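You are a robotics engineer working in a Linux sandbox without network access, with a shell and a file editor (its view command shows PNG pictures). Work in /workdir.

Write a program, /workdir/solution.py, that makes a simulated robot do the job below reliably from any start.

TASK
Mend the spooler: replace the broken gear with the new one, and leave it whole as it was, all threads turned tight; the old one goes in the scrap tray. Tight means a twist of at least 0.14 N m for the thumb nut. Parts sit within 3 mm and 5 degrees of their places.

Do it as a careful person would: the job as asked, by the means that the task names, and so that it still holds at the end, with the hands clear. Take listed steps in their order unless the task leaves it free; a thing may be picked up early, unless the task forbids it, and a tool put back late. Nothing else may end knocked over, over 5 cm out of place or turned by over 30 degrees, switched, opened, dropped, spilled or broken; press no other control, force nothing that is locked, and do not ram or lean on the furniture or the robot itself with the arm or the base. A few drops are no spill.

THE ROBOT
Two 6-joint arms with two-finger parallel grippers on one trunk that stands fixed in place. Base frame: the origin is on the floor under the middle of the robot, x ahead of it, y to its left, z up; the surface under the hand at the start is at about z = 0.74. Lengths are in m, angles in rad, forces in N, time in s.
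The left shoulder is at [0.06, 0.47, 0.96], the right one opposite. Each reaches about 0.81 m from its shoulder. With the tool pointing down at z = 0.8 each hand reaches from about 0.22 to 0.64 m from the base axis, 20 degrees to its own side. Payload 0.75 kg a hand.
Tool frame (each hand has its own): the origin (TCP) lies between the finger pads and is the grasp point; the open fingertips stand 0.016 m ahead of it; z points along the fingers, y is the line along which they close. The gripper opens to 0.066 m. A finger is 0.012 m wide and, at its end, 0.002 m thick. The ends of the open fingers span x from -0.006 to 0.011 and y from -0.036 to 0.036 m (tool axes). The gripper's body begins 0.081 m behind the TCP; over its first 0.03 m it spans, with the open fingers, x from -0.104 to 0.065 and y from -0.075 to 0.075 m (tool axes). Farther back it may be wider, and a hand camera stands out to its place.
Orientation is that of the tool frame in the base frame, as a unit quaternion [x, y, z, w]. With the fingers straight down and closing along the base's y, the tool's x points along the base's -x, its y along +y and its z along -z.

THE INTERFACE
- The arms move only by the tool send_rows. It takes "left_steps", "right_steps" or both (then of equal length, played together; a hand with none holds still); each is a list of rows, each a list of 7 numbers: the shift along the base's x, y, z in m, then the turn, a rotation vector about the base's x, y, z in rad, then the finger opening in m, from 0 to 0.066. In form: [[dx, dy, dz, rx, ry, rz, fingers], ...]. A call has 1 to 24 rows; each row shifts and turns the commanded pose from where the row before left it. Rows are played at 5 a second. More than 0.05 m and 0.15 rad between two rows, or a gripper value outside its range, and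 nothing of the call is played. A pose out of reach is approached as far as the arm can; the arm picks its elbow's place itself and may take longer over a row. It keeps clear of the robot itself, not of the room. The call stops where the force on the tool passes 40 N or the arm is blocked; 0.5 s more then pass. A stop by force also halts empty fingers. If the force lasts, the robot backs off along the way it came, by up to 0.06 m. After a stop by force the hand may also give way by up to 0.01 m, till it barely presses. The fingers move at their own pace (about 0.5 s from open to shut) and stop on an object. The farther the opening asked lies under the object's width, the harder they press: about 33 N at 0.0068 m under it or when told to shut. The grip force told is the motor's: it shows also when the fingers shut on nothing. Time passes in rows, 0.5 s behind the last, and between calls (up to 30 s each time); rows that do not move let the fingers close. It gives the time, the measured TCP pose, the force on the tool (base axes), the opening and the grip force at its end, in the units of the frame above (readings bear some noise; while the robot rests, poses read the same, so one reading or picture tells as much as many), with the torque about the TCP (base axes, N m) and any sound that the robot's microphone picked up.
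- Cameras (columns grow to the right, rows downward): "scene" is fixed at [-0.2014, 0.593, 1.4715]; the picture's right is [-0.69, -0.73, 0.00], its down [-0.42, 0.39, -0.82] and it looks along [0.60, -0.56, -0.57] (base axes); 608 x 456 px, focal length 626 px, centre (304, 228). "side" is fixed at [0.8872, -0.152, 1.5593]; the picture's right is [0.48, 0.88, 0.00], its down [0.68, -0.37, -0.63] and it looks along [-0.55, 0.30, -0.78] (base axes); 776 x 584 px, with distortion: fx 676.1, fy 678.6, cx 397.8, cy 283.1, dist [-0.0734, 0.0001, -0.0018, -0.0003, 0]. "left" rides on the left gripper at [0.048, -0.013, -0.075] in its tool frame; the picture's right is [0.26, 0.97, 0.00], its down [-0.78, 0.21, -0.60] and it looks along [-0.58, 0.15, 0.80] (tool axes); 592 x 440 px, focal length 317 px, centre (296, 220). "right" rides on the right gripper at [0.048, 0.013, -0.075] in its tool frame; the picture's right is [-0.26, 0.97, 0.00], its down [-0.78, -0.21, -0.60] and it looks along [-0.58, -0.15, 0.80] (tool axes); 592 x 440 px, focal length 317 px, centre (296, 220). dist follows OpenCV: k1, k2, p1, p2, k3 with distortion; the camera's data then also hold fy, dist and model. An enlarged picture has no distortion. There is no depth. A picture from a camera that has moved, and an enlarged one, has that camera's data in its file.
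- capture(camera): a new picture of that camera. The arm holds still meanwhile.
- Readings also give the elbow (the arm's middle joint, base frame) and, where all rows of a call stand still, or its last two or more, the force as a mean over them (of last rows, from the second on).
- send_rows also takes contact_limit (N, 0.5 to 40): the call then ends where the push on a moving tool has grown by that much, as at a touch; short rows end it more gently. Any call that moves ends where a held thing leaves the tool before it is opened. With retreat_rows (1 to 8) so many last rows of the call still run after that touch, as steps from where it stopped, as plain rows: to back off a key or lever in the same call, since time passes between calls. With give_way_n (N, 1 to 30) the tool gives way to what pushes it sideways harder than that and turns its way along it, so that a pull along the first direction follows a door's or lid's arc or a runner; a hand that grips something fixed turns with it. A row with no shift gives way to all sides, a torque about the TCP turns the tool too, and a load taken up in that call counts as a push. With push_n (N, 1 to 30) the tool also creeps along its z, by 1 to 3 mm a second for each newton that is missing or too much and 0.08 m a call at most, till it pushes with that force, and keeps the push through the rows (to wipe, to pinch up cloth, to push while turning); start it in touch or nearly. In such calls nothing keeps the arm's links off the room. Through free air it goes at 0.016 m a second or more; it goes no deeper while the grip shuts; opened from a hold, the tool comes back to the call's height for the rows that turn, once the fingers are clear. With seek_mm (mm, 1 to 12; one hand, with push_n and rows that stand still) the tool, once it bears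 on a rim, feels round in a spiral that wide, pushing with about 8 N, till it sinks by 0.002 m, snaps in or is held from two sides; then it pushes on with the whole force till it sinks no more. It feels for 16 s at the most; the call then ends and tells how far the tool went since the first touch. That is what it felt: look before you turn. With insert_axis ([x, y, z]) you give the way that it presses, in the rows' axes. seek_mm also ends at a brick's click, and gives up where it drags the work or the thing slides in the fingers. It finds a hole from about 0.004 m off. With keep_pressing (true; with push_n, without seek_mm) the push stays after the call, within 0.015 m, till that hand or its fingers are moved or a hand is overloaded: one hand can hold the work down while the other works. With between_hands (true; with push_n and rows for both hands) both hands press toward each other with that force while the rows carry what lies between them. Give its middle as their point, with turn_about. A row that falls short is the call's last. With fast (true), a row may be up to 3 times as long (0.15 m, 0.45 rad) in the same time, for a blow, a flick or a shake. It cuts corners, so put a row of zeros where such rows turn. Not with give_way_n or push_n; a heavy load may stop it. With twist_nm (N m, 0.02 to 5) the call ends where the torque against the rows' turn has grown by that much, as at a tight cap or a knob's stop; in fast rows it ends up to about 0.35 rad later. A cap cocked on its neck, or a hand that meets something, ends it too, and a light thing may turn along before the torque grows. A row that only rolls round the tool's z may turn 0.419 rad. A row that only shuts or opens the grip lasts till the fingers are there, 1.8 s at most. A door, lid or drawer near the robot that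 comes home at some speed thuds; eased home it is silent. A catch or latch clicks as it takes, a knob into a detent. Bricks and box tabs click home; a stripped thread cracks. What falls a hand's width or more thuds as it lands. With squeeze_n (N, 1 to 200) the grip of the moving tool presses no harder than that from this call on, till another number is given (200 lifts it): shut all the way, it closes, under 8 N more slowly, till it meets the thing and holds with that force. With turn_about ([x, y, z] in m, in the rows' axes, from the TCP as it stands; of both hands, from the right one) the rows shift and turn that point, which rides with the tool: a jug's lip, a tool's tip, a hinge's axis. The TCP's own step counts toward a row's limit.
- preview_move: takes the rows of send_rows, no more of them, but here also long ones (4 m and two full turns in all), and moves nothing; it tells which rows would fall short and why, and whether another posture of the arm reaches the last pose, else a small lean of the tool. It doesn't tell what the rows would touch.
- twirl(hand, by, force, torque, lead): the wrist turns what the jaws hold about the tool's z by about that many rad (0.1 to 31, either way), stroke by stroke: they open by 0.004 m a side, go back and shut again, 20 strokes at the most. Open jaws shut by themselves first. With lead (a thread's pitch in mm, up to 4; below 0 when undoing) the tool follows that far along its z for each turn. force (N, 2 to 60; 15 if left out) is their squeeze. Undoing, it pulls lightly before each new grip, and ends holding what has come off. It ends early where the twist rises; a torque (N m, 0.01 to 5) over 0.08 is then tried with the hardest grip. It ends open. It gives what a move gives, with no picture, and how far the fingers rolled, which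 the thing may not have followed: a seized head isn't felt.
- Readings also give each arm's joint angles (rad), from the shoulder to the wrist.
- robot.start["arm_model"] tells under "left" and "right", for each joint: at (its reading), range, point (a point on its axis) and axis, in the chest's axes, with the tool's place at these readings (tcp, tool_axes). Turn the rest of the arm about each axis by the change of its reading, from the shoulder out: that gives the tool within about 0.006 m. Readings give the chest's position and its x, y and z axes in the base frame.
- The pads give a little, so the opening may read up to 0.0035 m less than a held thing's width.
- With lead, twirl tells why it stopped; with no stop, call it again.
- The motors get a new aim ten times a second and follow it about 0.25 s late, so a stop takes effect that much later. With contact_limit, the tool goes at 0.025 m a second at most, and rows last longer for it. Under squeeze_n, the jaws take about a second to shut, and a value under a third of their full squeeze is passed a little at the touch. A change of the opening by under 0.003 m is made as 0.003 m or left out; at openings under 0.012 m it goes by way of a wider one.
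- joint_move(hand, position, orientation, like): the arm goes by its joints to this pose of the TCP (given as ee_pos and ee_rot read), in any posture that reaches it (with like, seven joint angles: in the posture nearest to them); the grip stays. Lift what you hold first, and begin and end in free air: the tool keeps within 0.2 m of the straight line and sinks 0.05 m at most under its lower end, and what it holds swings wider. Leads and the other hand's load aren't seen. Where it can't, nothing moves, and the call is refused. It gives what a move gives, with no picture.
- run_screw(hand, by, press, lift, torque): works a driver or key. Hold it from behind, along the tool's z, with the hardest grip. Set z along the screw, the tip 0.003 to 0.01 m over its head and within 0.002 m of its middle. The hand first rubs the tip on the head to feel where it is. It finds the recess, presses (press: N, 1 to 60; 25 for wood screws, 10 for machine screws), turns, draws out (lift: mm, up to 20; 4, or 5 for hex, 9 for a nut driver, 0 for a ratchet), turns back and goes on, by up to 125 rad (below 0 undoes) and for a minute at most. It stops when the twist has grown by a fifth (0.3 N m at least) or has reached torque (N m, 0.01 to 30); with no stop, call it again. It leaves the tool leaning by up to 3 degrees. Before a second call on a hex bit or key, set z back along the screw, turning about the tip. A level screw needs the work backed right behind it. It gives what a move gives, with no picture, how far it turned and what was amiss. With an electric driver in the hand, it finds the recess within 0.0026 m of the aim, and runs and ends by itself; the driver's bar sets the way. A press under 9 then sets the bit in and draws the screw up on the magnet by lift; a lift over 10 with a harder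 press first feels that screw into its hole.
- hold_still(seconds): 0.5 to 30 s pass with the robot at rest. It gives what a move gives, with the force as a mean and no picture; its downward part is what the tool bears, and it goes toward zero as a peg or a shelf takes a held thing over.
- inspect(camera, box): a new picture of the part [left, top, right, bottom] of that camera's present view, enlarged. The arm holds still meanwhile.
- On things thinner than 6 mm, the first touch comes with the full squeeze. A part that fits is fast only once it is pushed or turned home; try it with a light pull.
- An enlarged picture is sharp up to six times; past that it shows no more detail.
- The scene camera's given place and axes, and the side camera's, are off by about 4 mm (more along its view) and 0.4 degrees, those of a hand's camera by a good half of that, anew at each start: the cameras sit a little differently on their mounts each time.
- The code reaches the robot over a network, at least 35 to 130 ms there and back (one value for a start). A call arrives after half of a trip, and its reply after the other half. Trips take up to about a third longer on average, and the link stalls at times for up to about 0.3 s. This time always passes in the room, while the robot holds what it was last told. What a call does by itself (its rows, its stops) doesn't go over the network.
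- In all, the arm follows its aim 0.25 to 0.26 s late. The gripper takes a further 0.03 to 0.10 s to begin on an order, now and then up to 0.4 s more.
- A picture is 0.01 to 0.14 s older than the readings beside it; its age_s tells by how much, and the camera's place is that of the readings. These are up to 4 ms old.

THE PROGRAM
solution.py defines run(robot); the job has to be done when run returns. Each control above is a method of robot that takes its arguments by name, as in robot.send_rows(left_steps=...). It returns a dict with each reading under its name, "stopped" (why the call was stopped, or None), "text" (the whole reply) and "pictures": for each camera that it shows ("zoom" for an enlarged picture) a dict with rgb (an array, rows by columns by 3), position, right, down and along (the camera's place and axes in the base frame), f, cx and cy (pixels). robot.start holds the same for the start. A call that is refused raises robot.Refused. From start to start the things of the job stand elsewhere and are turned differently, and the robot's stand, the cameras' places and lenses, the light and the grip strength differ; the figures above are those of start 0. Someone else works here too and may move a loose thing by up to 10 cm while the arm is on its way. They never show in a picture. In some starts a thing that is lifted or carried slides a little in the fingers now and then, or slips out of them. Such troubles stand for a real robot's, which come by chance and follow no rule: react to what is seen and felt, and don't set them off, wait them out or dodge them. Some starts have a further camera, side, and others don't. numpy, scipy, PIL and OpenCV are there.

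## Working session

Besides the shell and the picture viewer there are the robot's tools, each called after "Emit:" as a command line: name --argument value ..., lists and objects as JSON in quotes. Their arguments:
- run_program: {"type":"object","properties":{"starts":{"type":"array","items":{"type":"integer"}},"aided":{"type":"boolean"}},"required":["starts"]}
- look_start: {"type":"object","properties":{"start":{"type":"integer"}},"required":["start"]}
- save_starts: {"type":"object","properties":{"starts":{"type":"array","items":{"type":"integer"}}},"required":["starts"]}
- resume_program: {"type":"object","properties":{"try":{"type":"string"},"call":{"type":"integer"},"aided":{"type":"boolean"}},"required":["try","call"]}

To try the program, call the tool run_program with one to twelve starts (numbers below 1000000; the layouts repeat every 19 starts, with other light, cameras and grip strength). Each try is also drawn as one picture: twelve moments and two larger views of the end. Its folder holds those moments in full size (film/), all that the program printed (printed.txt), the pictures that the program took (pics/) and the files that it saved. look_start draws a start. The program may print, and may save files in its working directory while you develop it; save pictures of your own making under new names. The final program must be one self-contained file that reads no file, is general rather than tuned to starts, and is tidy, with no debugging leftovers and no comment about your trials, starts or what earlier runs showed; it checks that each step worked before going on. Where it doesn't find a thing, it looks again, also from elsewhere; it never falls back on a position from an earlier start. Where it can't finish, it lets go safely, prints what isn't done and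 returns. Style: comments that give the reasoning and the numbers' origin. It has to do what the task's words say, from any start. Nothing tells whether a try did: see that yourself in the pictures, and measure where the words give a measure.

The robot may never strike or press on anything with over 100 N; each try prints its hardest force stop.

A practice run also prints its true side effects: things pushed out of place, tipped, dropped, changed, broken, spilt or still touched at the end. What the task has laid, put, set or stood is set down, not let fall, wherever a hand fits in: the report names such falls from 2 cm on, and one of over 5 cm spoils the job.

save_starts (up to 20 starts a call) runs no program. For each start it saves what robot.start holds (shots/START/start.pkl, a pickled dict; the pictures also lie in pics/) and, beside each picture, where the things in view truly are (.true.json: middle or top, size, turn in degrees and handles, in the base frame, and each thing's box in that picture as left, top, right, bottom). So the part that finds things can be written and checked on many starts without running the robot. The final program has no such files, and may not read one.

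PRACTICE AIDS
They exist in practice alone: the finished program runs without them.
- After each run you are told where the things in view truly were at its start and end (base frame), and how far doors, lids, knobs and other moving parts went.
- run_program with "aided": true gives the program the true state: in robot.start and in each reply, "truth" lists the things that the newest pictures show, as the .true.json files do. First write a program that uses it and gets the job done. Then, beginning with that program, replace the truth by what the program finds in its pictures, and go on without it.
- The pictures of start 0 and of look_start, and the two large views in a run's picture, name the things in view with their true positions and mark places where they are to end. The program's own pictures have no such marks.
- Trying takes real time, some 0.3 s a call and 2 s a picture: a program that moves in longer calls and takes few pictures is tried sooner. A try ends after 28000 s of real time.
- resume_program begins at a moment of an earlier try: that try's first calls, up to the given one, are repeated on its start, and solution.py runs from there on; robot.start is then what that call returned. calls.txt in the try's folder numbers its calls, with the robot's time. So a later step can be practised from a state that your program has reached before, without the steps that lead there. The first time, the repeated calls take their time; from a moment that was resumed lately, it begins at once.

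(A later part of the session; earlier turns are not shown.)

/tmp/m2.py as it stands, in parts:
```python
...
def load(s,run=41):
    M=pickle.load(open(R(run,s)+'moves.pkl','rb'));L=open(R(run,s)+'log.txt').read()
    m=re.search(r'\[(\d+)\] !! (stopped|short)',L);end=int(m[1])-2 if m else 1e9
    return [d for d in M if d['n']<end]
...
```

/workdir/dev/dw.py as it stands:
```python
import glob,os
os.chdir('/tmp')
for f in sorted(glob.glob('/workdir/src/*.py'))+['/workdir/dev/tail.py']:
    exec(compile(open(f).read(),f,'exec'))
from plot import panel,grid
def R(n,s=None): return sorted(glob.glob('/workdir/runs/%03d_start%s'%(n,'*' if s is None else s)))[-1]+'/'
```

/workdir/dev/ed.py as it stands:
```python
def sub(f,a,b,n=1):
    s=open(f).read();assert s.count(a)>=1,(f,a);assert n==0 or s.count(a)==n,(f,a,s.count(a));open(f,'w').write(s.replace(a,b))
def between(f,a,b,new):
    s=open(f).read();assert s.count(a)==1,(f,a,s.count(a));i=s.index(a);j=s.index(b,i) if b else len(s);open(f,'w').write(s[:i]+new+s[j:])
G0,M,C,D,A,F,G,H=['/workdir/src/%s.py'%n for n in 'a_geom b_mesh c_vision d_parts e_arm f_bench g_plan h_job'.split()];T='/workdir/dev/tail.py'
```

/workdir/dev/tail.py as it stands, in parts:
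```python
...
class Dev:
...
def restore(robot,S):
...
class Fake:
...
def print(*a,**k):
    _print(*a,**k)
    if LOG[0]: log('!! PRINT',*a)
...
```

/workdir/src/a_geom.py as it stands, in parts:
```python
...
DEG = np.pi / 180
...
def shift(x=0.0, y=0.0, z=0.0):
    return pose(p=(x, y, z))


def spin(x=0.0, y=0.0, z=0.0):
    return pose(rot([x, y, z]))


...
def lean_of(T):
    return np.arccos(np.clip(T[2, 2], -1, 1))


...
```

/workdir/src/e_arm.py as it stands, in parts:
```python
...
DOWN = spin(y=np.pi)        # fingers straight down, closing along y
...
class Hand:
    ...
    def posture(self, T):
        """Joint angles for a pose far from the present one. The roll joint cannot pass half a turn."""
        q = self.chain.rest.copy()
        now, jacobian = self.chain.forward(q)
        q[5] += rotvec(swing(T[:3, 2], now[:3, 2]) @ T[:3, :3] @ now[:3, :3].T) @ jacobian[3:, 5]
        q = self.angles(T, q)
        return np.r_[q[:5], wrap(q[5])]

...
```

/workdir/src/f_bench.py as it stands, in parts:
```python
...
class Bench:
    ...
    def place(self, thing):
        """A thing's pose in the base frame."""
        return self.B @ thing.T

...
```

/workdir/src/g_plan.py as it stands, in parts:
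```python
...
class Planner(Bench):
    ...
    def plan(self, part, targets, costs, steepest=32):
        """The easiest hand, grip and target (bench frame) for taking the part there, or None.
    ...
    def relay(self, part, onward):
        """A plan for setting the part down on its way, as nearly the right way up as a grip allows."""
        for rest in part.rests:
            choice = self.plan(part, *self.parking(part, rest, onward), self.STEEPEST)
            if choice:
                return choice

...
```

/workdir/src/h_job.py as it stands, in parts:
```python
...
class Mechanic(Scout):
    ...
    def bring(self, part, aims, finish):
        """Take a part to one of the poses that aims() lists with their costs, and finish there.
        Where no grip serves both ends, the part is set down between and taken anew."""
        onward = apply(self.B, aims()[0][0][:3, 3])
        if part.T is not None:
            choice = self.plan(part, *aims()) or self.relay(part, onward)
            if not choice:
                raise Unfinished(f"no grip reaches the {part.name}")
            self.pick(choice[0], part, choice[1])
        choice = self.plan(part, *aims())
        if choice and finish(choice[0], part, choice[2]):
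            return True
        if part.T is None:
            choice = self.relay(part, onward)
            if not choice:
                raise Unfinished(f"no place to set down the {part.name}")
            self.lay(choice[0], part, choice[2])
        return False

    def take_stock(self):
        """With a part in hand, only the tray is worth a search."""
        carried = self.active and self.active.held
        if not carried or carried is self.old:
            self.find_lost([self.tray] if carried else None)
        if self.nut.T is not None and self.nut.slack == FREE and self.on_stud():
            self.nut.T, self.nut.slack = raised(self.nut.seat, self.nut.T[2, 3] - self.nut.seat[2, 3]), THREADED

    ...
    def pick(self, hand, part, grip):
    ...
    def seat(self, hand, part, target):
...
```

```bash
cd /workdir && cat > /tmp/e.py <<'E'
from ed import *
sub(H,'''            self.pick(choice[0], part, choice[1])
''','''            self.pick(choice[0], part, choice[1])
            self.take_stock()
''')
E
dev/py /tmp/e.py; cat > /tmp/t.py <<'E'
from dw import *
import time
def log(*a): pass
rng=np.random.default_rng(1)
for s,mark,name in ((37,9,'cone'),(22,9,'cone'),(36,8,'crank'),(28,8,'crank'),(21,7,'nut'),(22,7,'nut')):
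  S=pickle.load(open(R(50,s)+'mark%d.pkl'%(mark if s!=37 else 8),'rb'))
  for k in range(1,4):
    b=restore(Dev(Fake([])),S);p=getattr(b,name)
    if k>=len(p.rests): continue
    p.T=shift(*p.T[:2,3])@spin(z=rng.uniform(0,6.3))@p.rests[k];t0=time.time();out=[]
    count=1 if p.period else 24;turns=np.arange(count)*2*np.pi/count
    aims=np.array([p.seat@spin(z=t) for t in turns]),3.0*(p is b.cone)*(turns>0)
    for it in range(5):
        c=b.plan(p,*aims);done=bool(c);c=c or b.relay(p,b.B[:3,3])
        if not c: out.append('NONE');break
        h,g,T=c;e=[b.place(p)@g,b.B@T@g];q=[h.posture(x) for x in e]
        out.append('%s %.0f>%.0f lean %.0f/%.0f q3 %.1f/%.1f q4 %.1f/%.1f'%(h.side[0],lean_of(p.T)/DEG,lean_of(T)/DEG,*[lean_of(x@DOWN)/DEG for x in e],q[0][3],q[1][3],q[0][4],q[1][4]))
        p.T=T
        if done: break
    print(s,name,' | '.join(out),'%.1fs'%(time.time()-t0))
E
dev/py /tmp/t.py
```

```text
[0] plan cone left [321 306 820] hd -72 lean 15 s0.307 c89 -> [472  35 866] hd 105 lean 24 s0.535 c1000 0.0s
37 cone l 37>0 lean 15/24 q3 0.4/0.3 q4 0.7/0.9 0.0s
[0] plan cone NONE 0.0s
[0] plan cone NONE 0.0s
[0] plan cone left [301 180 763] hd -107 lean 24 s0.438 c7 -> [356 342 816] hd -90 lean 41 s0.301 c1000 0.1s
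[0] plan cone left [356 330 819] hd -77 lean 15 s0.338 c1000 -> [473  30 868] hd -75 lean 24 s0.540 c1000 0.0s
37 cone l 102>37 lean 24/41 q3 -0.3/1.1 q4 1.1/0.8 | l 37>0 lean 15/24 q3 -0.3/0.3 q4 0.8/0.9 0.2s
[0] plan cone right [ 431 -323  815] hd 4 lean 30 s0.436 c1000 -> [ 520 -131  865] hd -46 lean 12 s0.577 c1000 0.0s
22 cone r 37>0 lean 30/12 q3 0.5/-0.2 q4 1.1/1.4 0.0s
[0] plan cone NONE 0.0s
[0] plan cone NONE 0.0s
[0] plan cone right [ 364 -361  763] hd 72 lean 24 s0.291 c1000 -> [ 420 -342  810] hd 89 lean 41 s0.452 c1000 0.0s
[0] plan cone right [ 421 -359  815] hd -48 lean 29 s0.336 c1000 -> [ 520 -131  865] hd -46 lean 12 s0.577 c1000 0.0s
22 cone r 102>37 lean 24/41 q3 1.1/-0.5 q4 0.4/1.3 | r 37>0 lean 29/12 q3 0.9/-0.2 q4 0.6/1.4 0.2s
[0] plan crank NONE 0.0s
[0] plan crank NONE 0.0s
[0] plan crank NONE 0.0s
[0] plan crank NONE 0.0s
[0] plan crank NONE 0.0s
36 crank NONE 0.2s
[0] plan crank NONE 0.0s
[0] plan crank NONE 0.0s
[0] plan crank NONE 0.0s
[0] plan crank NONE 0.0s
[0] plan crank NONE 0.0s
36 crank NONE 0.2s
[0] plan crank NONE 0.0s
[0] plan crank NONE 0.0s
[0] plan crank NONE 0.0s
[0] plan crank NONE 0.0s
[0] plan crank NONE 0.0s
36 crank NONE 0.1s
[0] plan crank NONE 0.0s
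[0] plan crank NONE 0.0s
[0] plan crank right [ 310 -112  758] hd -32 lean 36 s0.456 c20 -> [ 385 -223  758] hd 180 lean 36 s0.528 c34 0.1s
[0] plan crank NONE 0.0s
[0] plan crank right [ 390 -223  753] hd -0 lean 42 s0.552 c24 -> [365 -50 774] hd 9 lean 50 s0.509 c32 0.0s
[0] plan crank right [ 372 -105  765] hd 81 lean 6 s0.464 c57 -> [514 -25 800] hd 81 lean 24 s0.577 c16 0.0s
28 crank r 90>90 lean 36/36 q3 -0.7/0.3 q4 1.0/1.5 | r 90>18 lean 42/50 q3 0.4/-1.0 q4 1.6/1.1 | r 18>0 lean 6/24 q3 0.1/0.4 q4 0.7/1.0 0.2s
[0] plan crank NONE 0.0s
[0] plan crank NONE 0.0s
[0] plan crank NONE 0.0s
[0] plan crank NONE 0.0s
[0] plan crank NONE 0.0s
28 crank NONE 0.2s
[0] plan crank NONE 0.0s
[0] plan crank NONE 0.0s
[0] plan crank NONE 0.0s
[0] plan crank NONE 0.0s
[0] plan crank NONE 0.0s
28 crank NONE 0.1s
[0] plan nut NONE 0.0s
[0] plan nut NONE 0.0s
[0] plan nut NONE 0.0s
[0] plan nut NONE 0.0s
[0] plan nut NONE 0.0s
21 nut NONE 0.1s
[0] plan nut NONE 0.0s
[0] plan nut NONE 0.0s
[0] plan nut NONE 0.0s
[0] plan nut right [ 487 -217  755] hd -76 lean 39 s0.496 c64 -> [ 404 -293  755] hd 90 lean 39 s0.479 c12 0.1s
[0] plan nut NONE 0.0s
[0] plan nut NONE 0.0s
[0] plan nut NONE 0.0s
[0] plan nut right [ 404 -293  755] hd 90 lean 39 s0.479 c12 -> [ 404 -293  755] hd 90 lean 39 s0.479 c12 0.1s
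[0] plan nut NONE 0.0s
[0] plan nut NONE 0.0s
[0] plan nut NONE 0.0s
[0] plan nut right [ 404 -293  755] hd 90 lean 39 s0.479 c12 -> [ 404 -293  755] hd 90 lean 39 s0.479 c12 0.1s
[0] plan nut NONE 0.0s
[0] plan nut NONE 0.0s
[0] plan nut NONE 0.0s
[0] plan nut right [ 404 -293  755] hd 90 lean 39 s0.479 c12 -> [ 404 -293  755] hd 90 lean 39 s0.479 c12 0.1s
[0] plan nut NONE 0.0s
[0] plan nut NONE 0.0s
[0] plan nut NONE 0.0s
[0] plan nut right [ 404 -293  755] hd 90 lean 39 s0.479 c12 -> [ 404 -293  755] hd 90 lean 39 s0.479 c12 0.1s
21 nut r 180>180 lean 39/39 q3 0.9/-0.5 q4 0.9/1.2 | r 180>180 lean 39/39 q3 -0.5/-0.5 q4 1.2/1.2 | r 180>180 lean 39/39 q3 -0.5/-0.5 q4 1.2/1.2 | r 180>180 lean 39/39 q3 -0.5/-0.5 q4 1.2/1.2 | r 180>180 lean 39/39 q3 -0.5/-0.5 q4 1.2/1.2 0.9s
[0] plan nut NONE 0.0s
[0] plan nut right [ 491 -203  764] hd 29 lean 3 s0.504 c31 -> [ 388 -248  759] hd -90 lean 47 s0.519 c10 0.0s
[0] plan nut right [ 388 -256  759] hd 30 lean 0 s0.399 c25 -> [417 -39 795] hd 60 lean 0 s0.564 c12 0.0s
21 nut r 44>0 lean 3/47 q3 0.0/-0.5 q4 0.9/1.5 | r 0>0 lean 0/0 q3 0.0/0.0 q4 0.6/1.2 0.1s
[0] plan nut NONE 0.0s
[0] plan nut NONE 0.0s
[0] plan nut right [ 358 -207  759] hd -166 lean 51 s0.570 c6 -> [ 355 -191  759] hd -46 lean 51 s0.463 c33 0.0s
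[0] plan nut NONE 0.0s
[0] plan nut NONE 0.0s
[0] plan nut right [ 353 -189  756] hd 134 lean 43 s0.450 c34 -> [ 356 -204  756] hd 89 lean 43 s0.523 c37 0.0s
[0] plan nut NONE 0.0s
[0] plan nut NONE 0.0s
[0] plan nut right [ 356 -204  756] hd 89 lean 43 s0.523 c37 -> [ 356 -204  756] hd 89 lean 43 s0.523 c37 0.0s
[0] plan nut NONE 0.0s
[0] plan nut NONE 0.0s
[0] plan nut right [ 356 -204  756] hd 89 lean 43 s0.523 c37 -> [ 356 -204  756] hd 89 lean 43 s0.523 c37 0.0s
[0] plan nut NONE 0.0s
[0] plan nut NONE 0.0s
[0] plan nut right [ 356 -204  756] hd 89 lean 43 s0.523 c37 -> [ 356 -204  756] hd 89 lean 43 s0.523 c37 0.0s
22 nut r 90>90 lean 51/51 q3 0.3/-0.9 q4 1.8/1.2 | r 90>90 lean 43/43 q3 -0.8/-0.4 q4 1.1/1.5 | r 90>90 lean 43/43 q3 -0.4/-0.4 q4 1.5/1.5 | r 90>90 lean 43/43 q3 -0.4/-0.4 q4 1.5/1.5 | r 90>90 lean 43/43 q3 -0.4/-0.4 q4 1.5/1.5 0.4s
[0] plan nut NONE 0.0s
[0] plan nut NONE 0.0s
[0] plan nut NONE 0.0s
[0] plan nut NONE 0.0s
[0] plan nut NONE 0.0s
22 nut NONE 0.2s
[0] plan nut right [ 360 -195  756] hd 73 lean 44 s0.555 c32 -> [520 -92 792] hd 59 lean 0 s0.600 c12 0.0s
22 nut r 44>0 lean 44/0 q3 -0.2/0.0 q4 1.7/1.4 0.0s
```

```bash
cd /workdir && wc -l src/*.py dev/tail.py && cp -r src old/src_ctx9 && cat src/g_plan.py
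```

```text
    85 src/a_geom.py
   116 src/b_mesh.py
   382 src/c_vision.py
   110 src/d_parts.py
   294 src/e_arm.py
   235 src/f_bench.py
   188 src/g_plan.py
   494 src/h_job.py
   180 dev/tail.py
  2084 total


# ---------------------------------------------------------------- choosing grips, places and ways

def bulk(width):
    """Boxes (low and high corners) that hold the +y half of the gripper, in the tool frame:
    four lengths of a finger, then the rail, the camera, the housing opposite it and the wrist."""
    finger = np.array([[(-4, 0, 10), (10, 4, 16.5)], [(-8, 0, 0), (12, 8, 10)],
                       [(-14, 0, -20), (16, 18, 0)], [(-22, 0, -70), (28, 32, -20)]]) * MM + (0, width / 2, 0)
    body = np.array([[(-35, 0, -100), (35, 77, -62)], [(30, 0, -100), (66, 25, -65)],
                     [(-106, 0, -150), (-30, 28, -85)], [(-45, 0, -230), (45, 45, -100)]]) * MM
    return np.r_[finger, body]


def distance_to(boxes, points):
    points, boxes = np.float32(points), np.float32(boxes)
    outside = (np.maximum(np.maximum(low - points, points - high), 0) for low, high in boxes)
    return np.sqrt(min(np.einsum("ij,ij->i", d, d).min(initial=1) for d in outside))


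def clearance(T, width, dots, part=None):
    """The least distance from these dots to the gripper at the pose T, and to the part it holds."""
    dots = apply(inv(T), dots)
    dots = dots[(abs(dots[:, :2]) < 0.14).all(1) & (dots[:, 2] < 0.13)]
    least = distance_to(bulk(width), np.c_[dots[:, 0], abs(dots[:, 1]), dots[:, 2]])
    if part:
        least = min(least, distance_to([(part.mesh.low, part.mesh.high)], apply(inv(part.grip), dots)))
    return least


def undersides(T, width):
    """The lowest height of each of the gripper's boxes."""
    up = np.stack([T[..., 2, 0], -abs(T[..., 2, 1]), T[..., 2, 2]], -1)
    return T[..., 2, 3:] + (up[..., None, None, :] * bulk(width)).min(-2).sum(-1)


class Planner(Bench):
    # The robot keeps its hands out of this space over its own stand, as preview_move shows.
    STAND = block(60, -600, 600, 740, 826, "black").dots(10 * MM) + (0.113, 0, 0)
    STEEPEST = 52    # degrees of lean at which the gripper's body comes down to the fingertips' level

    def __init__(self, robot):
        super().__init__(robot)
        self.bare = None    # which cells of the chart are bare table
        self.active = None  # the hand that is out of its waiting place

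    def lost(self):
        return [t for t in self.things if t.T is None and all(t is not hand.held for hand in self.hands)]

    def obstacles(self, *without):
        return np.concatenate([self.STAND] + [apply(self.place(t), t.dots) for t in self.placed(*without)])

    def strain(self, hand, T, part, steepest):
        """A cost for tool poses: 1 for a lean of 15 degrees, and 1 for an arm that is 5 cm beyond
        its easy range. It rises steeply toward a straight elbow, where the arm is hard to steer.
        Other things being equal, the camera is to look away from the shoulder. The limits are
        wider once the part is held, since a grip never comes out just as planned."""
        stretch, level, leeway = hand.stretch(T), -T[..., 2, 2], hand.held is part
        cost = (np.maximum(abs(stretch - 0.41) - 0.11, 0) / 0.05) ** 2 + (np.maximum(stretch - 0.585, 0) / 0.007) ** 2
        cost += (1 - level) / (1 - np.cos(15 * DEG))
        cost += 0.2 * (1 + (unit(T[..., :2, 3] - hand.shoulder[:2]) * T[..., :2, 0]).sum(-1))
        over_table = undersides(T, part.opening) - self.B[2, 3] - np.repeat([-2, 5], 4) * MM
        # The nut has no leaning grip to bring it in reach, but its thread bears a few degrees.
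        fine = ((stretch < REACH + (4 + 6 * leeway + 14 * (part is self.nut)) * MM)
                & (level > np.cos((steepest + 6 * leeway) * DEG)) & (over_table.min(-1) > -4 * MM * leeway))
        return np.where(fine, cost, np.inf)

    @staticmethod
    def crowding(hand, T, width, dots):
        """A cost for coming within 12 mm of something that stands higher than the fingertips,
        and for a wrist at its limits."""
        least = clearance(T, width, dots[dots[:, 2] > apply(T, (3 * MM, 0, 16.5 * MM))[2] - 0.5 * MM])
        if least < 1.5 * MM:
            return np.inf
        q = hand.posture(T)
        if abs(q[5]) > 2.85 or abs(q[3]) > 1.1 or not 0.25 < q[4] < 2.1:
            return np.inf
        return (max(12 * MM - least, 0) / (5 * MM)) ** 2

    def plan(self, part, targets, costs, steepest=32):
        """The easiest hand, grip and target (bench frame) for taking the part there, or None.
        Options are tried in the order of their cheap costs, till none can beat the best."""
        dots, holder = self.obstacles(part), [hand for hand in self.hands if hand.held is part]
        grips = [inv(part.grip)] if holder else part.grips
        options, taking = [], {}
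        for hand in holder or self.hands:
            for k, grip in enumerate(grips):
                rough = 0 if holder else (self.strain(hand, self.place(part) @ grip, part, self.STEEPEST)
                                          + 0.3 * (hand is not self.active))
                if rough < np.inf:
                    rough = rough + costs + self.strain(hand, self.B @ targets @ grip, part, steepest)
                    options += [(rough[j], hand, k, j) for j in np.argsort(rough)[:300 if holder else 40]]
        best, choice = np.inf, None
        for rough, hand, k, j in sorted(options, key=lambda option: option[0]):
            if rough > best - 0.2 or rough == np.inf:
                break
            if (hand, k) not in taking:
                taking[hand, k] = 0 if holder else self.crowding(hand, self.place(part) @ grips[k], part.opening, dots)
            cost = rough + taking[hand, k]
            if cost < best:
                cost += self.crowding(hand, self.B @ targets[j] @ grips[k], part.opening, dots)
            if cost < best:
                best, choice = cost, (hand, grips[k], targets[j])
        return choice

    def room(self, *without):
        """For each cell of the chart, its distance from the nearest thing."""
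        free = np.ones(Chart.GRID.shape[:2], np.uint8)
        for thing in self.placed(self.leaflet, *without):
            cells = np.rint((apply(self.place(thing), thing.dots)[:, :2] - Chart.GRID[0, 0]) / Chart.CELL)
            free[tuple(np.clip(cells.astype(int), 0, np.subtract(free.shape, 1)).T)] = 0
        return cv2.distanceTransform(free, cv2.DIST_L2, 5) * Chart.CELL

    def parking(self, part, rest, onward):
        """Poses on bare table for a part, and their costs. It is bound for the point onward."""
        rooms = cv2.distanceTransform(np.uint8(self.bare), cv2.DIST_L2, 5) * Chart.CELL, self.room(part)
        spots = np.dstack([Chart.GRID, np.full(self.bare.shape, self.B[2, 3])])[::4, ::4]
        # One and the same hand has to reach the spot and, later, the point onward.
        reach = np.min([sum((np.maximum(norm(p - hand.shoulder + 0.22 * UP) - 0.5, 0) / 0.05) ** 2
                            for p in (spots, onward)) for hand in self.hands], 0)
        base = reach + 2 * norm(spots - onward) + np.maximum(0.28 - spots[..., 0], 0) / 0.02
        # The gripper widens upward at about 45 degrees, and what topples needs its own length.
        berth = 30 * MM + 0.9 * part.mesh.high[2]
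        targets, costs = [], []
        for turn in np.arange(-135, 181, 45) * DEG:
            lying, kernel = spin(z=turn) @ rest, np.zeros((61, 61), np.uint8)
            outline = apply(pose(self.B[:3, :3]) @ lying, part.dots)[:, :2]
            kernel[tuple(np.rint(outline / Chart.CELL).astype(int).T + 30)] = 1
            edge, near = (cv2.erode(room, kernel)[::4, ::4] for room in rooms)
            good = (edge > 15 * MM) & (near > 20 * MM)
            crowded = 6 * np.maximum(1 - near / berth, 0) ** 2 + 4 * np.maximum(1 - edge / (berth + 0.02), 0) ** 2
            targets += [shift(x, y) @ lying for x, y, _ in apply(inv(self.B), spots[good])]
            costs += list((base + crowded)[good] + 0.3 * abs(turn))
        best = np.argsort(costs)[:2000]
        return np.reshape(targets, (-1, 4, 4))[best], np.array(costs)[best]

    def relay(self, part, onward):
        """A plan for setting the part down on its way, as nearly the right way up as a grip allows."""
        for rest in part.rests:
            choice = self.plan(part, *self.parking(part, rest, onward), self.STEEPEST)
            if choice:
                return choice

    def travel(self, hand, goal, width=None):
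        """Up, across and down to the goal, no higher than needed to keep 15 mm clear."""
        if self.active not in (hand, None):
            self.withdraw(self.active)
        self.active = hand
        start, goal, dots = hand.tool, hand.within_reach(goal), self.obstacles()
        floor = self.B[2, 3] + max([0] + [thing.mesh.high[2] for thing in self.lost()])    # those may be anywhere
        wide, part = max(hand.width, width or 0), hand.held

        def clear(T):
            under = min(undersides(T, wide).min(), apply(T @ part.grip, part.dots)[:, 2].min() if part else 9)
            return min(under - floor, clearance(T, wide, dots, part)) > 15 * MM

        lowest = max(start[2, 3], goal[2, 3])
        for height in np.arange(lowest, max(lowest + 0.01, self.B[2, 3] + 0.34), 0.015):
            rise, over = (hand.within_reach(raised(T, height - T[2, 3])) for T in (start, goal))
            first, last = hand.angles(rise), hand.posture(over)
            count = int(max(abs(last - first).max() / 0.12, norm(gap(over, rise)[:3]) / 0.03)) + 1
            path = np.linspace(first, last, count + 1)
            poses = [hand.chain.forward(q + hand.zero)[0] for q in path]
            if all(T[2, 3] > height - 0.03 and clear(T) for T in poses):
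                break
        if height > start[2, 3] + 2 * MM:
            hand.go(rise, pace=0.02)
        hand.follow(path[1:], rest=1, width=width)
        if height > goal[2, 3] + 2 * MM:
            hand.go(goal, pace=0.015, rest=1)

    def withdraw(self, hand):
        """To the waiting place: before its own shoulder, where the other arm never comes."""
        self.active = hand
        self.travel(hand, facing(hand.shoulder * (1, 1, 0) + (0.2, 0, self.B[2, 3] + 0.28), 0))
        self.active = None

    def viewpoint(self, hand, point, distance, turn=0.0):
        """A tool pose from which the point shows just above the fingertips in the picture."""
        heading = np.arctan2(*(point - hand.shoulder)[1::-1]) + turn
        for lean in np.arange(10, 61, 5) * DEG:
            T = facing(point, heading, lean) @ shift(x=0.15 * distance, z=-distance)
            if hand.stretch(T) < 0.58:
                break
        dots = self.obstacles()
        while clearance(T, OPEN, dots, hand.held) < 20 * MM:
            T = raised(T, 10 * MM)
        return T
```

```bash
cd /workdir && cat src/f_bench.py
```

```text
# ---------------------------------------------------------------- what is known of the bench

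# How far a thing may be from its noted pose: along and about x, y, z (mm, degrees).
HINGED = (0.15, 0.15, 0.15, 0.3, 0.3, 2)     # the two gears that stay
SEATED = (0.3, 0.3, 0.4, 0.6, 0.6, 1.5)      # a bore has about 0.3 mm of play
THREADED = (0.3, 0.3, 2, 0.6, 0.6, 1.5)
LYING = (15, 15, 0.3, 0.7, 0.7, 8)
FREE = (4, 4, 4, 4, 4, 6)
FALLEN = (8, 8, 7, 14, 14, 14)
HELD = (2.5, 0.5, 2.5, 1, 5, 3)              # in the tool's axes: the pads fix y, and little else


def doubt_from(slack, axes):
    return doubt_of(np.multiply(slack[:3], MM), np.multiply(slack[3:], DEG), axes)


class Thing:
    """T is its pose in the bench frame, or None while it is lost or held. period is the turn
    after which it looks the same, 0 for a round thing. tips are the rotations (degrees) in which
    it can lie on the table, by its hull and its centre of mass; the first is the right way up."""

    def __init__(self, name, mesh, T=None, slack=SEATED, period=2 * np.pi, tips=[(0, 0)], spacing=3 * MM):
        self.name, self.mesh, self.T, self.slack, self.period = name, mesh, T, slack, period
        self.last = T    # where it was last known to be
        self.dots = mesh.dots(spacing)
        self.middle = (mesh.low + mesh.high) / 2
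        self.radius = norm(mesh.high - mesh.low) / 2
        tipped = [spin(x=x * DEG) @ spin(y=y * DEG) for x, y in tips]
        self.rests = [raised(T, -apply(T, mesh.quads)[..., 2].min()) for T in tipped]

    def turning_shows(self, T):
        """Whether a turn about the vertical changes its looks."""
        return self.period > 0 or abs(T[2, 2]) < 0.94

    def turns(self, rest):
        """Turns to try in a search: a step moves the rim by about 8 mm, or a third of a tooth."""
        period = self.period or 2 * np.pi
        count = max(3, int(period * self.radius / (8 * MM))) if self.turning_shows(rest) else 1
        return np.arange(count) * period / count


def grips(hold, depth, headings=range(0, 360, 15), leans=range(-30, 31, 6), pad=3):
    """Tool poses in a part's frame. hold (mm) is the point in it that lies between the pads, and
    depth how far down the fingers that is. A fingertip is 10 mm wide and its middle lies 3 mm off
    the tool's axis (pad); leaning lowers one of its corners, so the grip rises to match."""
    return [facing((hold + 5 * np.sin(abs(lean) * DEG) * (abs(lean) <= 30) * UP) * MM, heading * DEG, lean * DEG)
            @ shift(-pad * MM, 0, -depth * MM) for heading in headings for lean in leans]


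class Part(Thing):
    """A thing that is taken in hand, and belongs at the pose seat. In mm: width is what the
    gripper reads on it, opening the width for coming and going, and engaged the height over
    which it sits on its pins or shaft."""

    def __init__(self, name, mesh, seat, grips, width, opening, engaged, **shape):
        super().__init__(name, mesh, seat, **shape)
        self.seat, self.grips = seat, np.array(grips)
        self.width, self.opening, self.engaged = width * MM, opening * MM, engaged * MM
        self.grip = self.hold = None    # while it is held: its pose in the tool frame, and its point between the pads


class Bench:
    """The spooler's pose B, the things round it, and the hands' errors. A Kalman filter holds
    B and, for each hand, six joint offsets and a small rest that fades as the hand moves on."""

    REST = np.repeat([0.6 * MM, 0.2 * DEG], 3) ** 2

    def __init__(self, robot):
        self.robot = robot
        self.hands = [Hand(robot, "left"), Hand(robot, "right")]
        self.B = shift(z=0.74)
        self.P = np.zeros((30, 30))
        self.P[:6, :6] = np.diag(np.array([0.03, 0.03, 0.004, 0.1 * DEG, 0.1 * DEG, 5 * DEG]) ** 2)
        for hand, slot in zip(self.hands, (6, 18)):
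            hand.joint_slots, hand.rest_slots = slice(slot, slot + 6), slice(slot + 6, slot + 12)
            hand.looked_from = hand.tool
            # The task tells of 2 to 6 degrees at the fingertips, but only some millimetres.
            J = hand.chain.forward(hand.q)[1][:3]
            self.P[hand.joint_slots, hand.joint_slots] = np.linalg.inv(
                np.diag((np.array([1, 1, 1.5, 3, 3, 3]) * DEG) ** -2) + J.T @ J / (5 * MM) ** 2)
            self.P[hand.rest_slots, hand.rest_slots] = np.diag(self.REST)

        stubs = np.where(np.isin(np.arange(22), [20, 21, 0, 1, 9, 10, 11, 12, 13]), -1.3, 2.05)
        axle = shift(z=16 * MM)
        self.plate = Thing("spooler", plate(), np.eye(4))
        self.wheels = [Thing("crank gear", wheel(36, 10), shift(y=CRANK_Y * MM) @ axle, HINGED),
                       Thing("spindle gear", wheel(16, 8), shift(y=SPINDLE_Y * MM) @ axle, HINGED)]
        # The first grips of each part keep the fingertips 1 to 2 mm clear of what it lies on.
        # The steep ones after them serve to set it upright when it has fallen over.
        self.old = Part("broken gear", idler("grey", stubs), axle, grips((0, 0, 6), 12), 42, 60, 29)
        self.new = Part("new gear", idler("orange"), axle, self.old.grips, 42, 60, 29, period=PITCH)
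        self.cover = Part("cover", cover(), shift(z=30 * MM), grips((0, 14, 3), 14.2, (90, 270)), 33, 50, 20)
        # The nut is turned by rolling the tool, so it is held upright and on the tool's axis.
        self.nut = Part("thumb nut", nut(), shift(z=36 * MM),
                        grips((0, 0, 8.4), 10.6, leans=[0], pad=0)
                        + grips((0, 0, 7.2), 13.5, (90, 270), (47, -39, 141, -133)),
                        20, 36, 9, period=0, tips=[(0, 0), (90, 0), (180, 0), (44, 0)])
        self.crank = Part("crank", crank(), shift(0, CRANK_Y * MM, 38 * MM),
                          grips((0, 0, 12), 10, (80, 90, 100, 260, 270, 280))
                          + grips((0, 48, 41), 11, (0, 180), (42, 48, -42, -48, -54, 132, 138, -132, -138)),
                          21, 44, 12, tips=[(-18.5, 0), (-2.2, 90), (-2.2, -90), (148, 0)])
        self.cone = Part("cone", cone(), shift(0, SPINDLE_Y * MM, 38 * MM),
                         grips((0, 0, 80), 8) + grips((0, 0, 76), 9, (90, 270), (62, 70, 78, -62, -70, -78)),
                         28.5, 50, 12, period=0, tips=[(0, 0), (37, 0), (102, 0)])
        self.tray = Thing("scrap tray", tray(), None, LYING, np.pi, spacing=4 * MM)
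        self.leaflet = Thing("leaflet", leaflet(), None, LYING, spacing=10 * MM)
        self.new.T = self.new.last = None
        self.things = [self.tray, self.new, self.old, self.cover, self.nut, self.crank, self.cone, *self.wheels]

    def place(self, thing):
        """A thing's pose in the base frame."""
        return self.B @ thing.T

    def placed(self, *without):
        """The things whose poses on the bench are known."""
        return [t for t in (self.plate, self.leaflet, *self.things) if t.T is not None and t not in without]

    def assembly(self):
        """One mesh of the spooler's opaque parts, as far as it is put together."""
        return joined([t.mesh.moved(t.T) for t in self.placed() if t.slack in (SEATED, HINGED) and t.mesh.opaque])

    @staticmethod
    def own_fingers(hand):
        return [(fingers(hand.width) + knuckles(hand.width)).moved(inv(hand.mount))]

    @staticmethod
    def find_mount(hand):
        """Each camera sits a few mm off its told place; its own fingers show by how much."""
        view, T = hand.picture(), inv(hand.mount)
        guess = Guess(fingers(hand.width), inv(hand.told_mount), doubt_of(3 * MM, 0.3 * DEG), start=T)
        fit([view], [guess], [knuckles(hand.width).moved(T)], -T[:3, 2], (16, 8, 4, 2, 2))
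        hand.mount = inv(guess.T)
        return guess.support > 0.5

    def expectation(self, hand):
        """How the filter's state nudges the spooler's pose in this hand's camera."""
        moved, rest = gap(hand.tool, hand.looked_from), hand.rest_slots
        keep = np.exp(-norm(moved[:3]) / 0.1 - norm(moved[3:]) / 0.8)
        hand.looked_from, hand.local = hand.tool, hand.local * keep
        self.P[rest] *= keep
        self.P[:, rest] *= keep
        self.P[rest, rest] += np.diag(self.REST) * (1 - 0.9 * keep ** 2)
        H = np.zeros((6, 30))
        H[:, :6] = np.kron(np.eye(2), hand.camera[:3, :3].T)
        H[:, rest] = -H[:, :6] @ lever(self.B[:3, 3] - hand.tool[:3, 3])
        H[:, hand.joint_slots] = H[:, rest] @ hand.chain.forward(hand.q + hand.zero)[1]
        return H

    def learn(self, H, guess):
        S = H @ self.P @ H.T
        gain = self.P @ H.T @ np.linalg.inv(S)
        step = gain @ gap(guess.T, guess.prior)
        self.P -= gain @ (S - guess.covariance) @ gain.T
        self.B = nudged(self.B, step[:6])
        for hand in self.hands:
            hand.zero = hand.zero + step[hand.joint_slots]
            hand.local = hand.local + step[hand.rest_slots]

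    def expected(self, hand, H):
        """A guess for each thing, in this hand's camera."""
        T0, tool = inv(hand.camera) @ self.B, inv(hand.mount)
        guesses = {self.plate: Guess(self.plate.mesh, T0, np.linalg.inv(H @ self.P @ H.T))}
        for thing in self.placed(self.plate, self.leaflet):
            guesses[thing] = Guess(thing.mesh, T0 @ thing.T, doubt_from(thing.slack, T0[:3, :3]), True)
        if hand.held:    # the pads centre it, and it pivots between them
            part = hand.held
            T = tool @ shift(y=-apply(part.grip, part.hold)[1]) @ part.grip
            to_pads = lever(T[:3, :3] @ part.hold)
            guesses[part] = Guess(part.mesh, T, to_pads.T @ doubt_from(HELD, tool[:3, :3]) @ to_pads)
        return guesses

    def other_starts(self, hand, view, guesses, thing, around, reach):
        """Other poses to start a fit from, where this thing may be too far off for it to catch."""
        guess, up = guesses[thing], guesses[self.plate].prior[:3, 2]
        now = {t: g.T for t, g in guesses.items()}
        if thing is self.plate:
            T = search(view, self.assembly(), guess.prior, reach, around, up, np.array([-4, 0, 4]) * DEG)
            return [{t: T @ inv(guess.prior) @ g.prior if g.rides or g is guess else g.T for t, g in guesses.items()}]
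        if thing is hand.held:
            pivot = shift(*apply(guess.prior, thing.hold)) @ pose(hand.mount[:3, :3].T)
            starts = [pivot @ spin(y=angle * DEG) @ inv(pivot) @ guess.prior for angle in (-14, -6, 0, 6, 14)]
        elif thing.slack in (LYING, FREE):
            starts = [guess.prior @ spin(z=k * PITCH / 3) for k in ((-1, 0, 1) if thing.period else [0])]
        else:
            return []
        around = around + [g.mesh.moved(g.T) for g in guesses.values() if g is not guess]
        starts = [search(view, thing.mesh, T, reach, around, up) for T in starts]
        if thing is self.cover:    # its long edges fit wherever it is along its length
            starts += [guess.T @ shift(y=y * MM) for y in (-12, -8, -4, 4, 8, 12)]
        return [{**now, thing: T} for T in starts]

    def look(self, hand, focus=None, reach=0):
        """Take a picture, fit all that should show in it and learn from that. A small thing in
        focus is also taken enlarged; or, with reach, it is sought within that many pixels.
        Tells whether the thing in focus (else the spooler) was seen."""
        focus = focus or self.plate
        self.views = views = [hand.picture()]
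        H = self.expectation(hand)
        expected = self.expected(hand, H)
        T0, around = expected[self.plate].T, self.own_fingers(hand)
        if self.leaflet.T is not None:
            around.append(self.leaflet.mesh.moved(T0 @ self.leaflet.T))
        middle = apply(expected[focus].T, focus.middle)
        if focus.radius < 0.04 and not reach and views[0].holds(views[0].project(middle)):
            half = np.array([1.35, 1]) * min(0.8 * focus.radius / middle[2] * views[0].f + 20, 180)
            centre = np.clip(views[0].project(middle), half, views[0].size - half)
            views.append(hand.picture([int(v) for v in (*(centre - half), *(centre + half))]))

        def fitted(starts):
            trial = {t: Guess(g.mesh, g.prior, g.doubt, g.rides, starts.get(t)) for t, g in expected.items()}
            fit(views, list(trial.values()), around, T0[:3, 2], (10, 6, 4, 2, 2))
            return trial

        guesses = fitted({})
        for thing in dict.fromkeys([self.plate, focus]):
            doubtful = guesses[thing].shown > 60 and guesses[thing].support < (0.65 if thing is self.cover else 0.4)
            if doubtful or thing is hand.held or (reach and thing is focus):
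                for starts in self.other_starts(hand, views[0], guesses, thing, around, max(reach, 30)):
                    guesses = max(guesses, fitted(starts), key=lambda fits: sum(g.count for g in fits.values()))
        self.guesses = guesses
        standing = [g for t, g in guesses.items() if t is not hand.held]
        if sum(g.count for g in standing) > 0.3 * sum(g.shown for g in standing):
            self.learn(H, guesses[self.plate])
        T0 = inv(hand.camera) @ self.B
        for thing, guess in guesses.items():
            if guess.seen and thing is hand.held:
                thing.grip = hand.mount @ guess.T
            elif guess.seen and thing is not self.plate:    # take over what its place leaves loose
                loose = np.array(thing.slack) * [1, 1, 1, 1, 1, thing.turning_shows(thing.T)] >= 2
                thing.T = thing.last = nudged(thing.T, gap(inv(T0) @ guess.T, thing.T) * loose)
            elif thing.slack == LYING and thing is not hand.held and guess.shown > 100 and guess.support < 0.15:
                thing.T = None    # it should have shown well: someone has moved it
        return guesses[focus].seen
```

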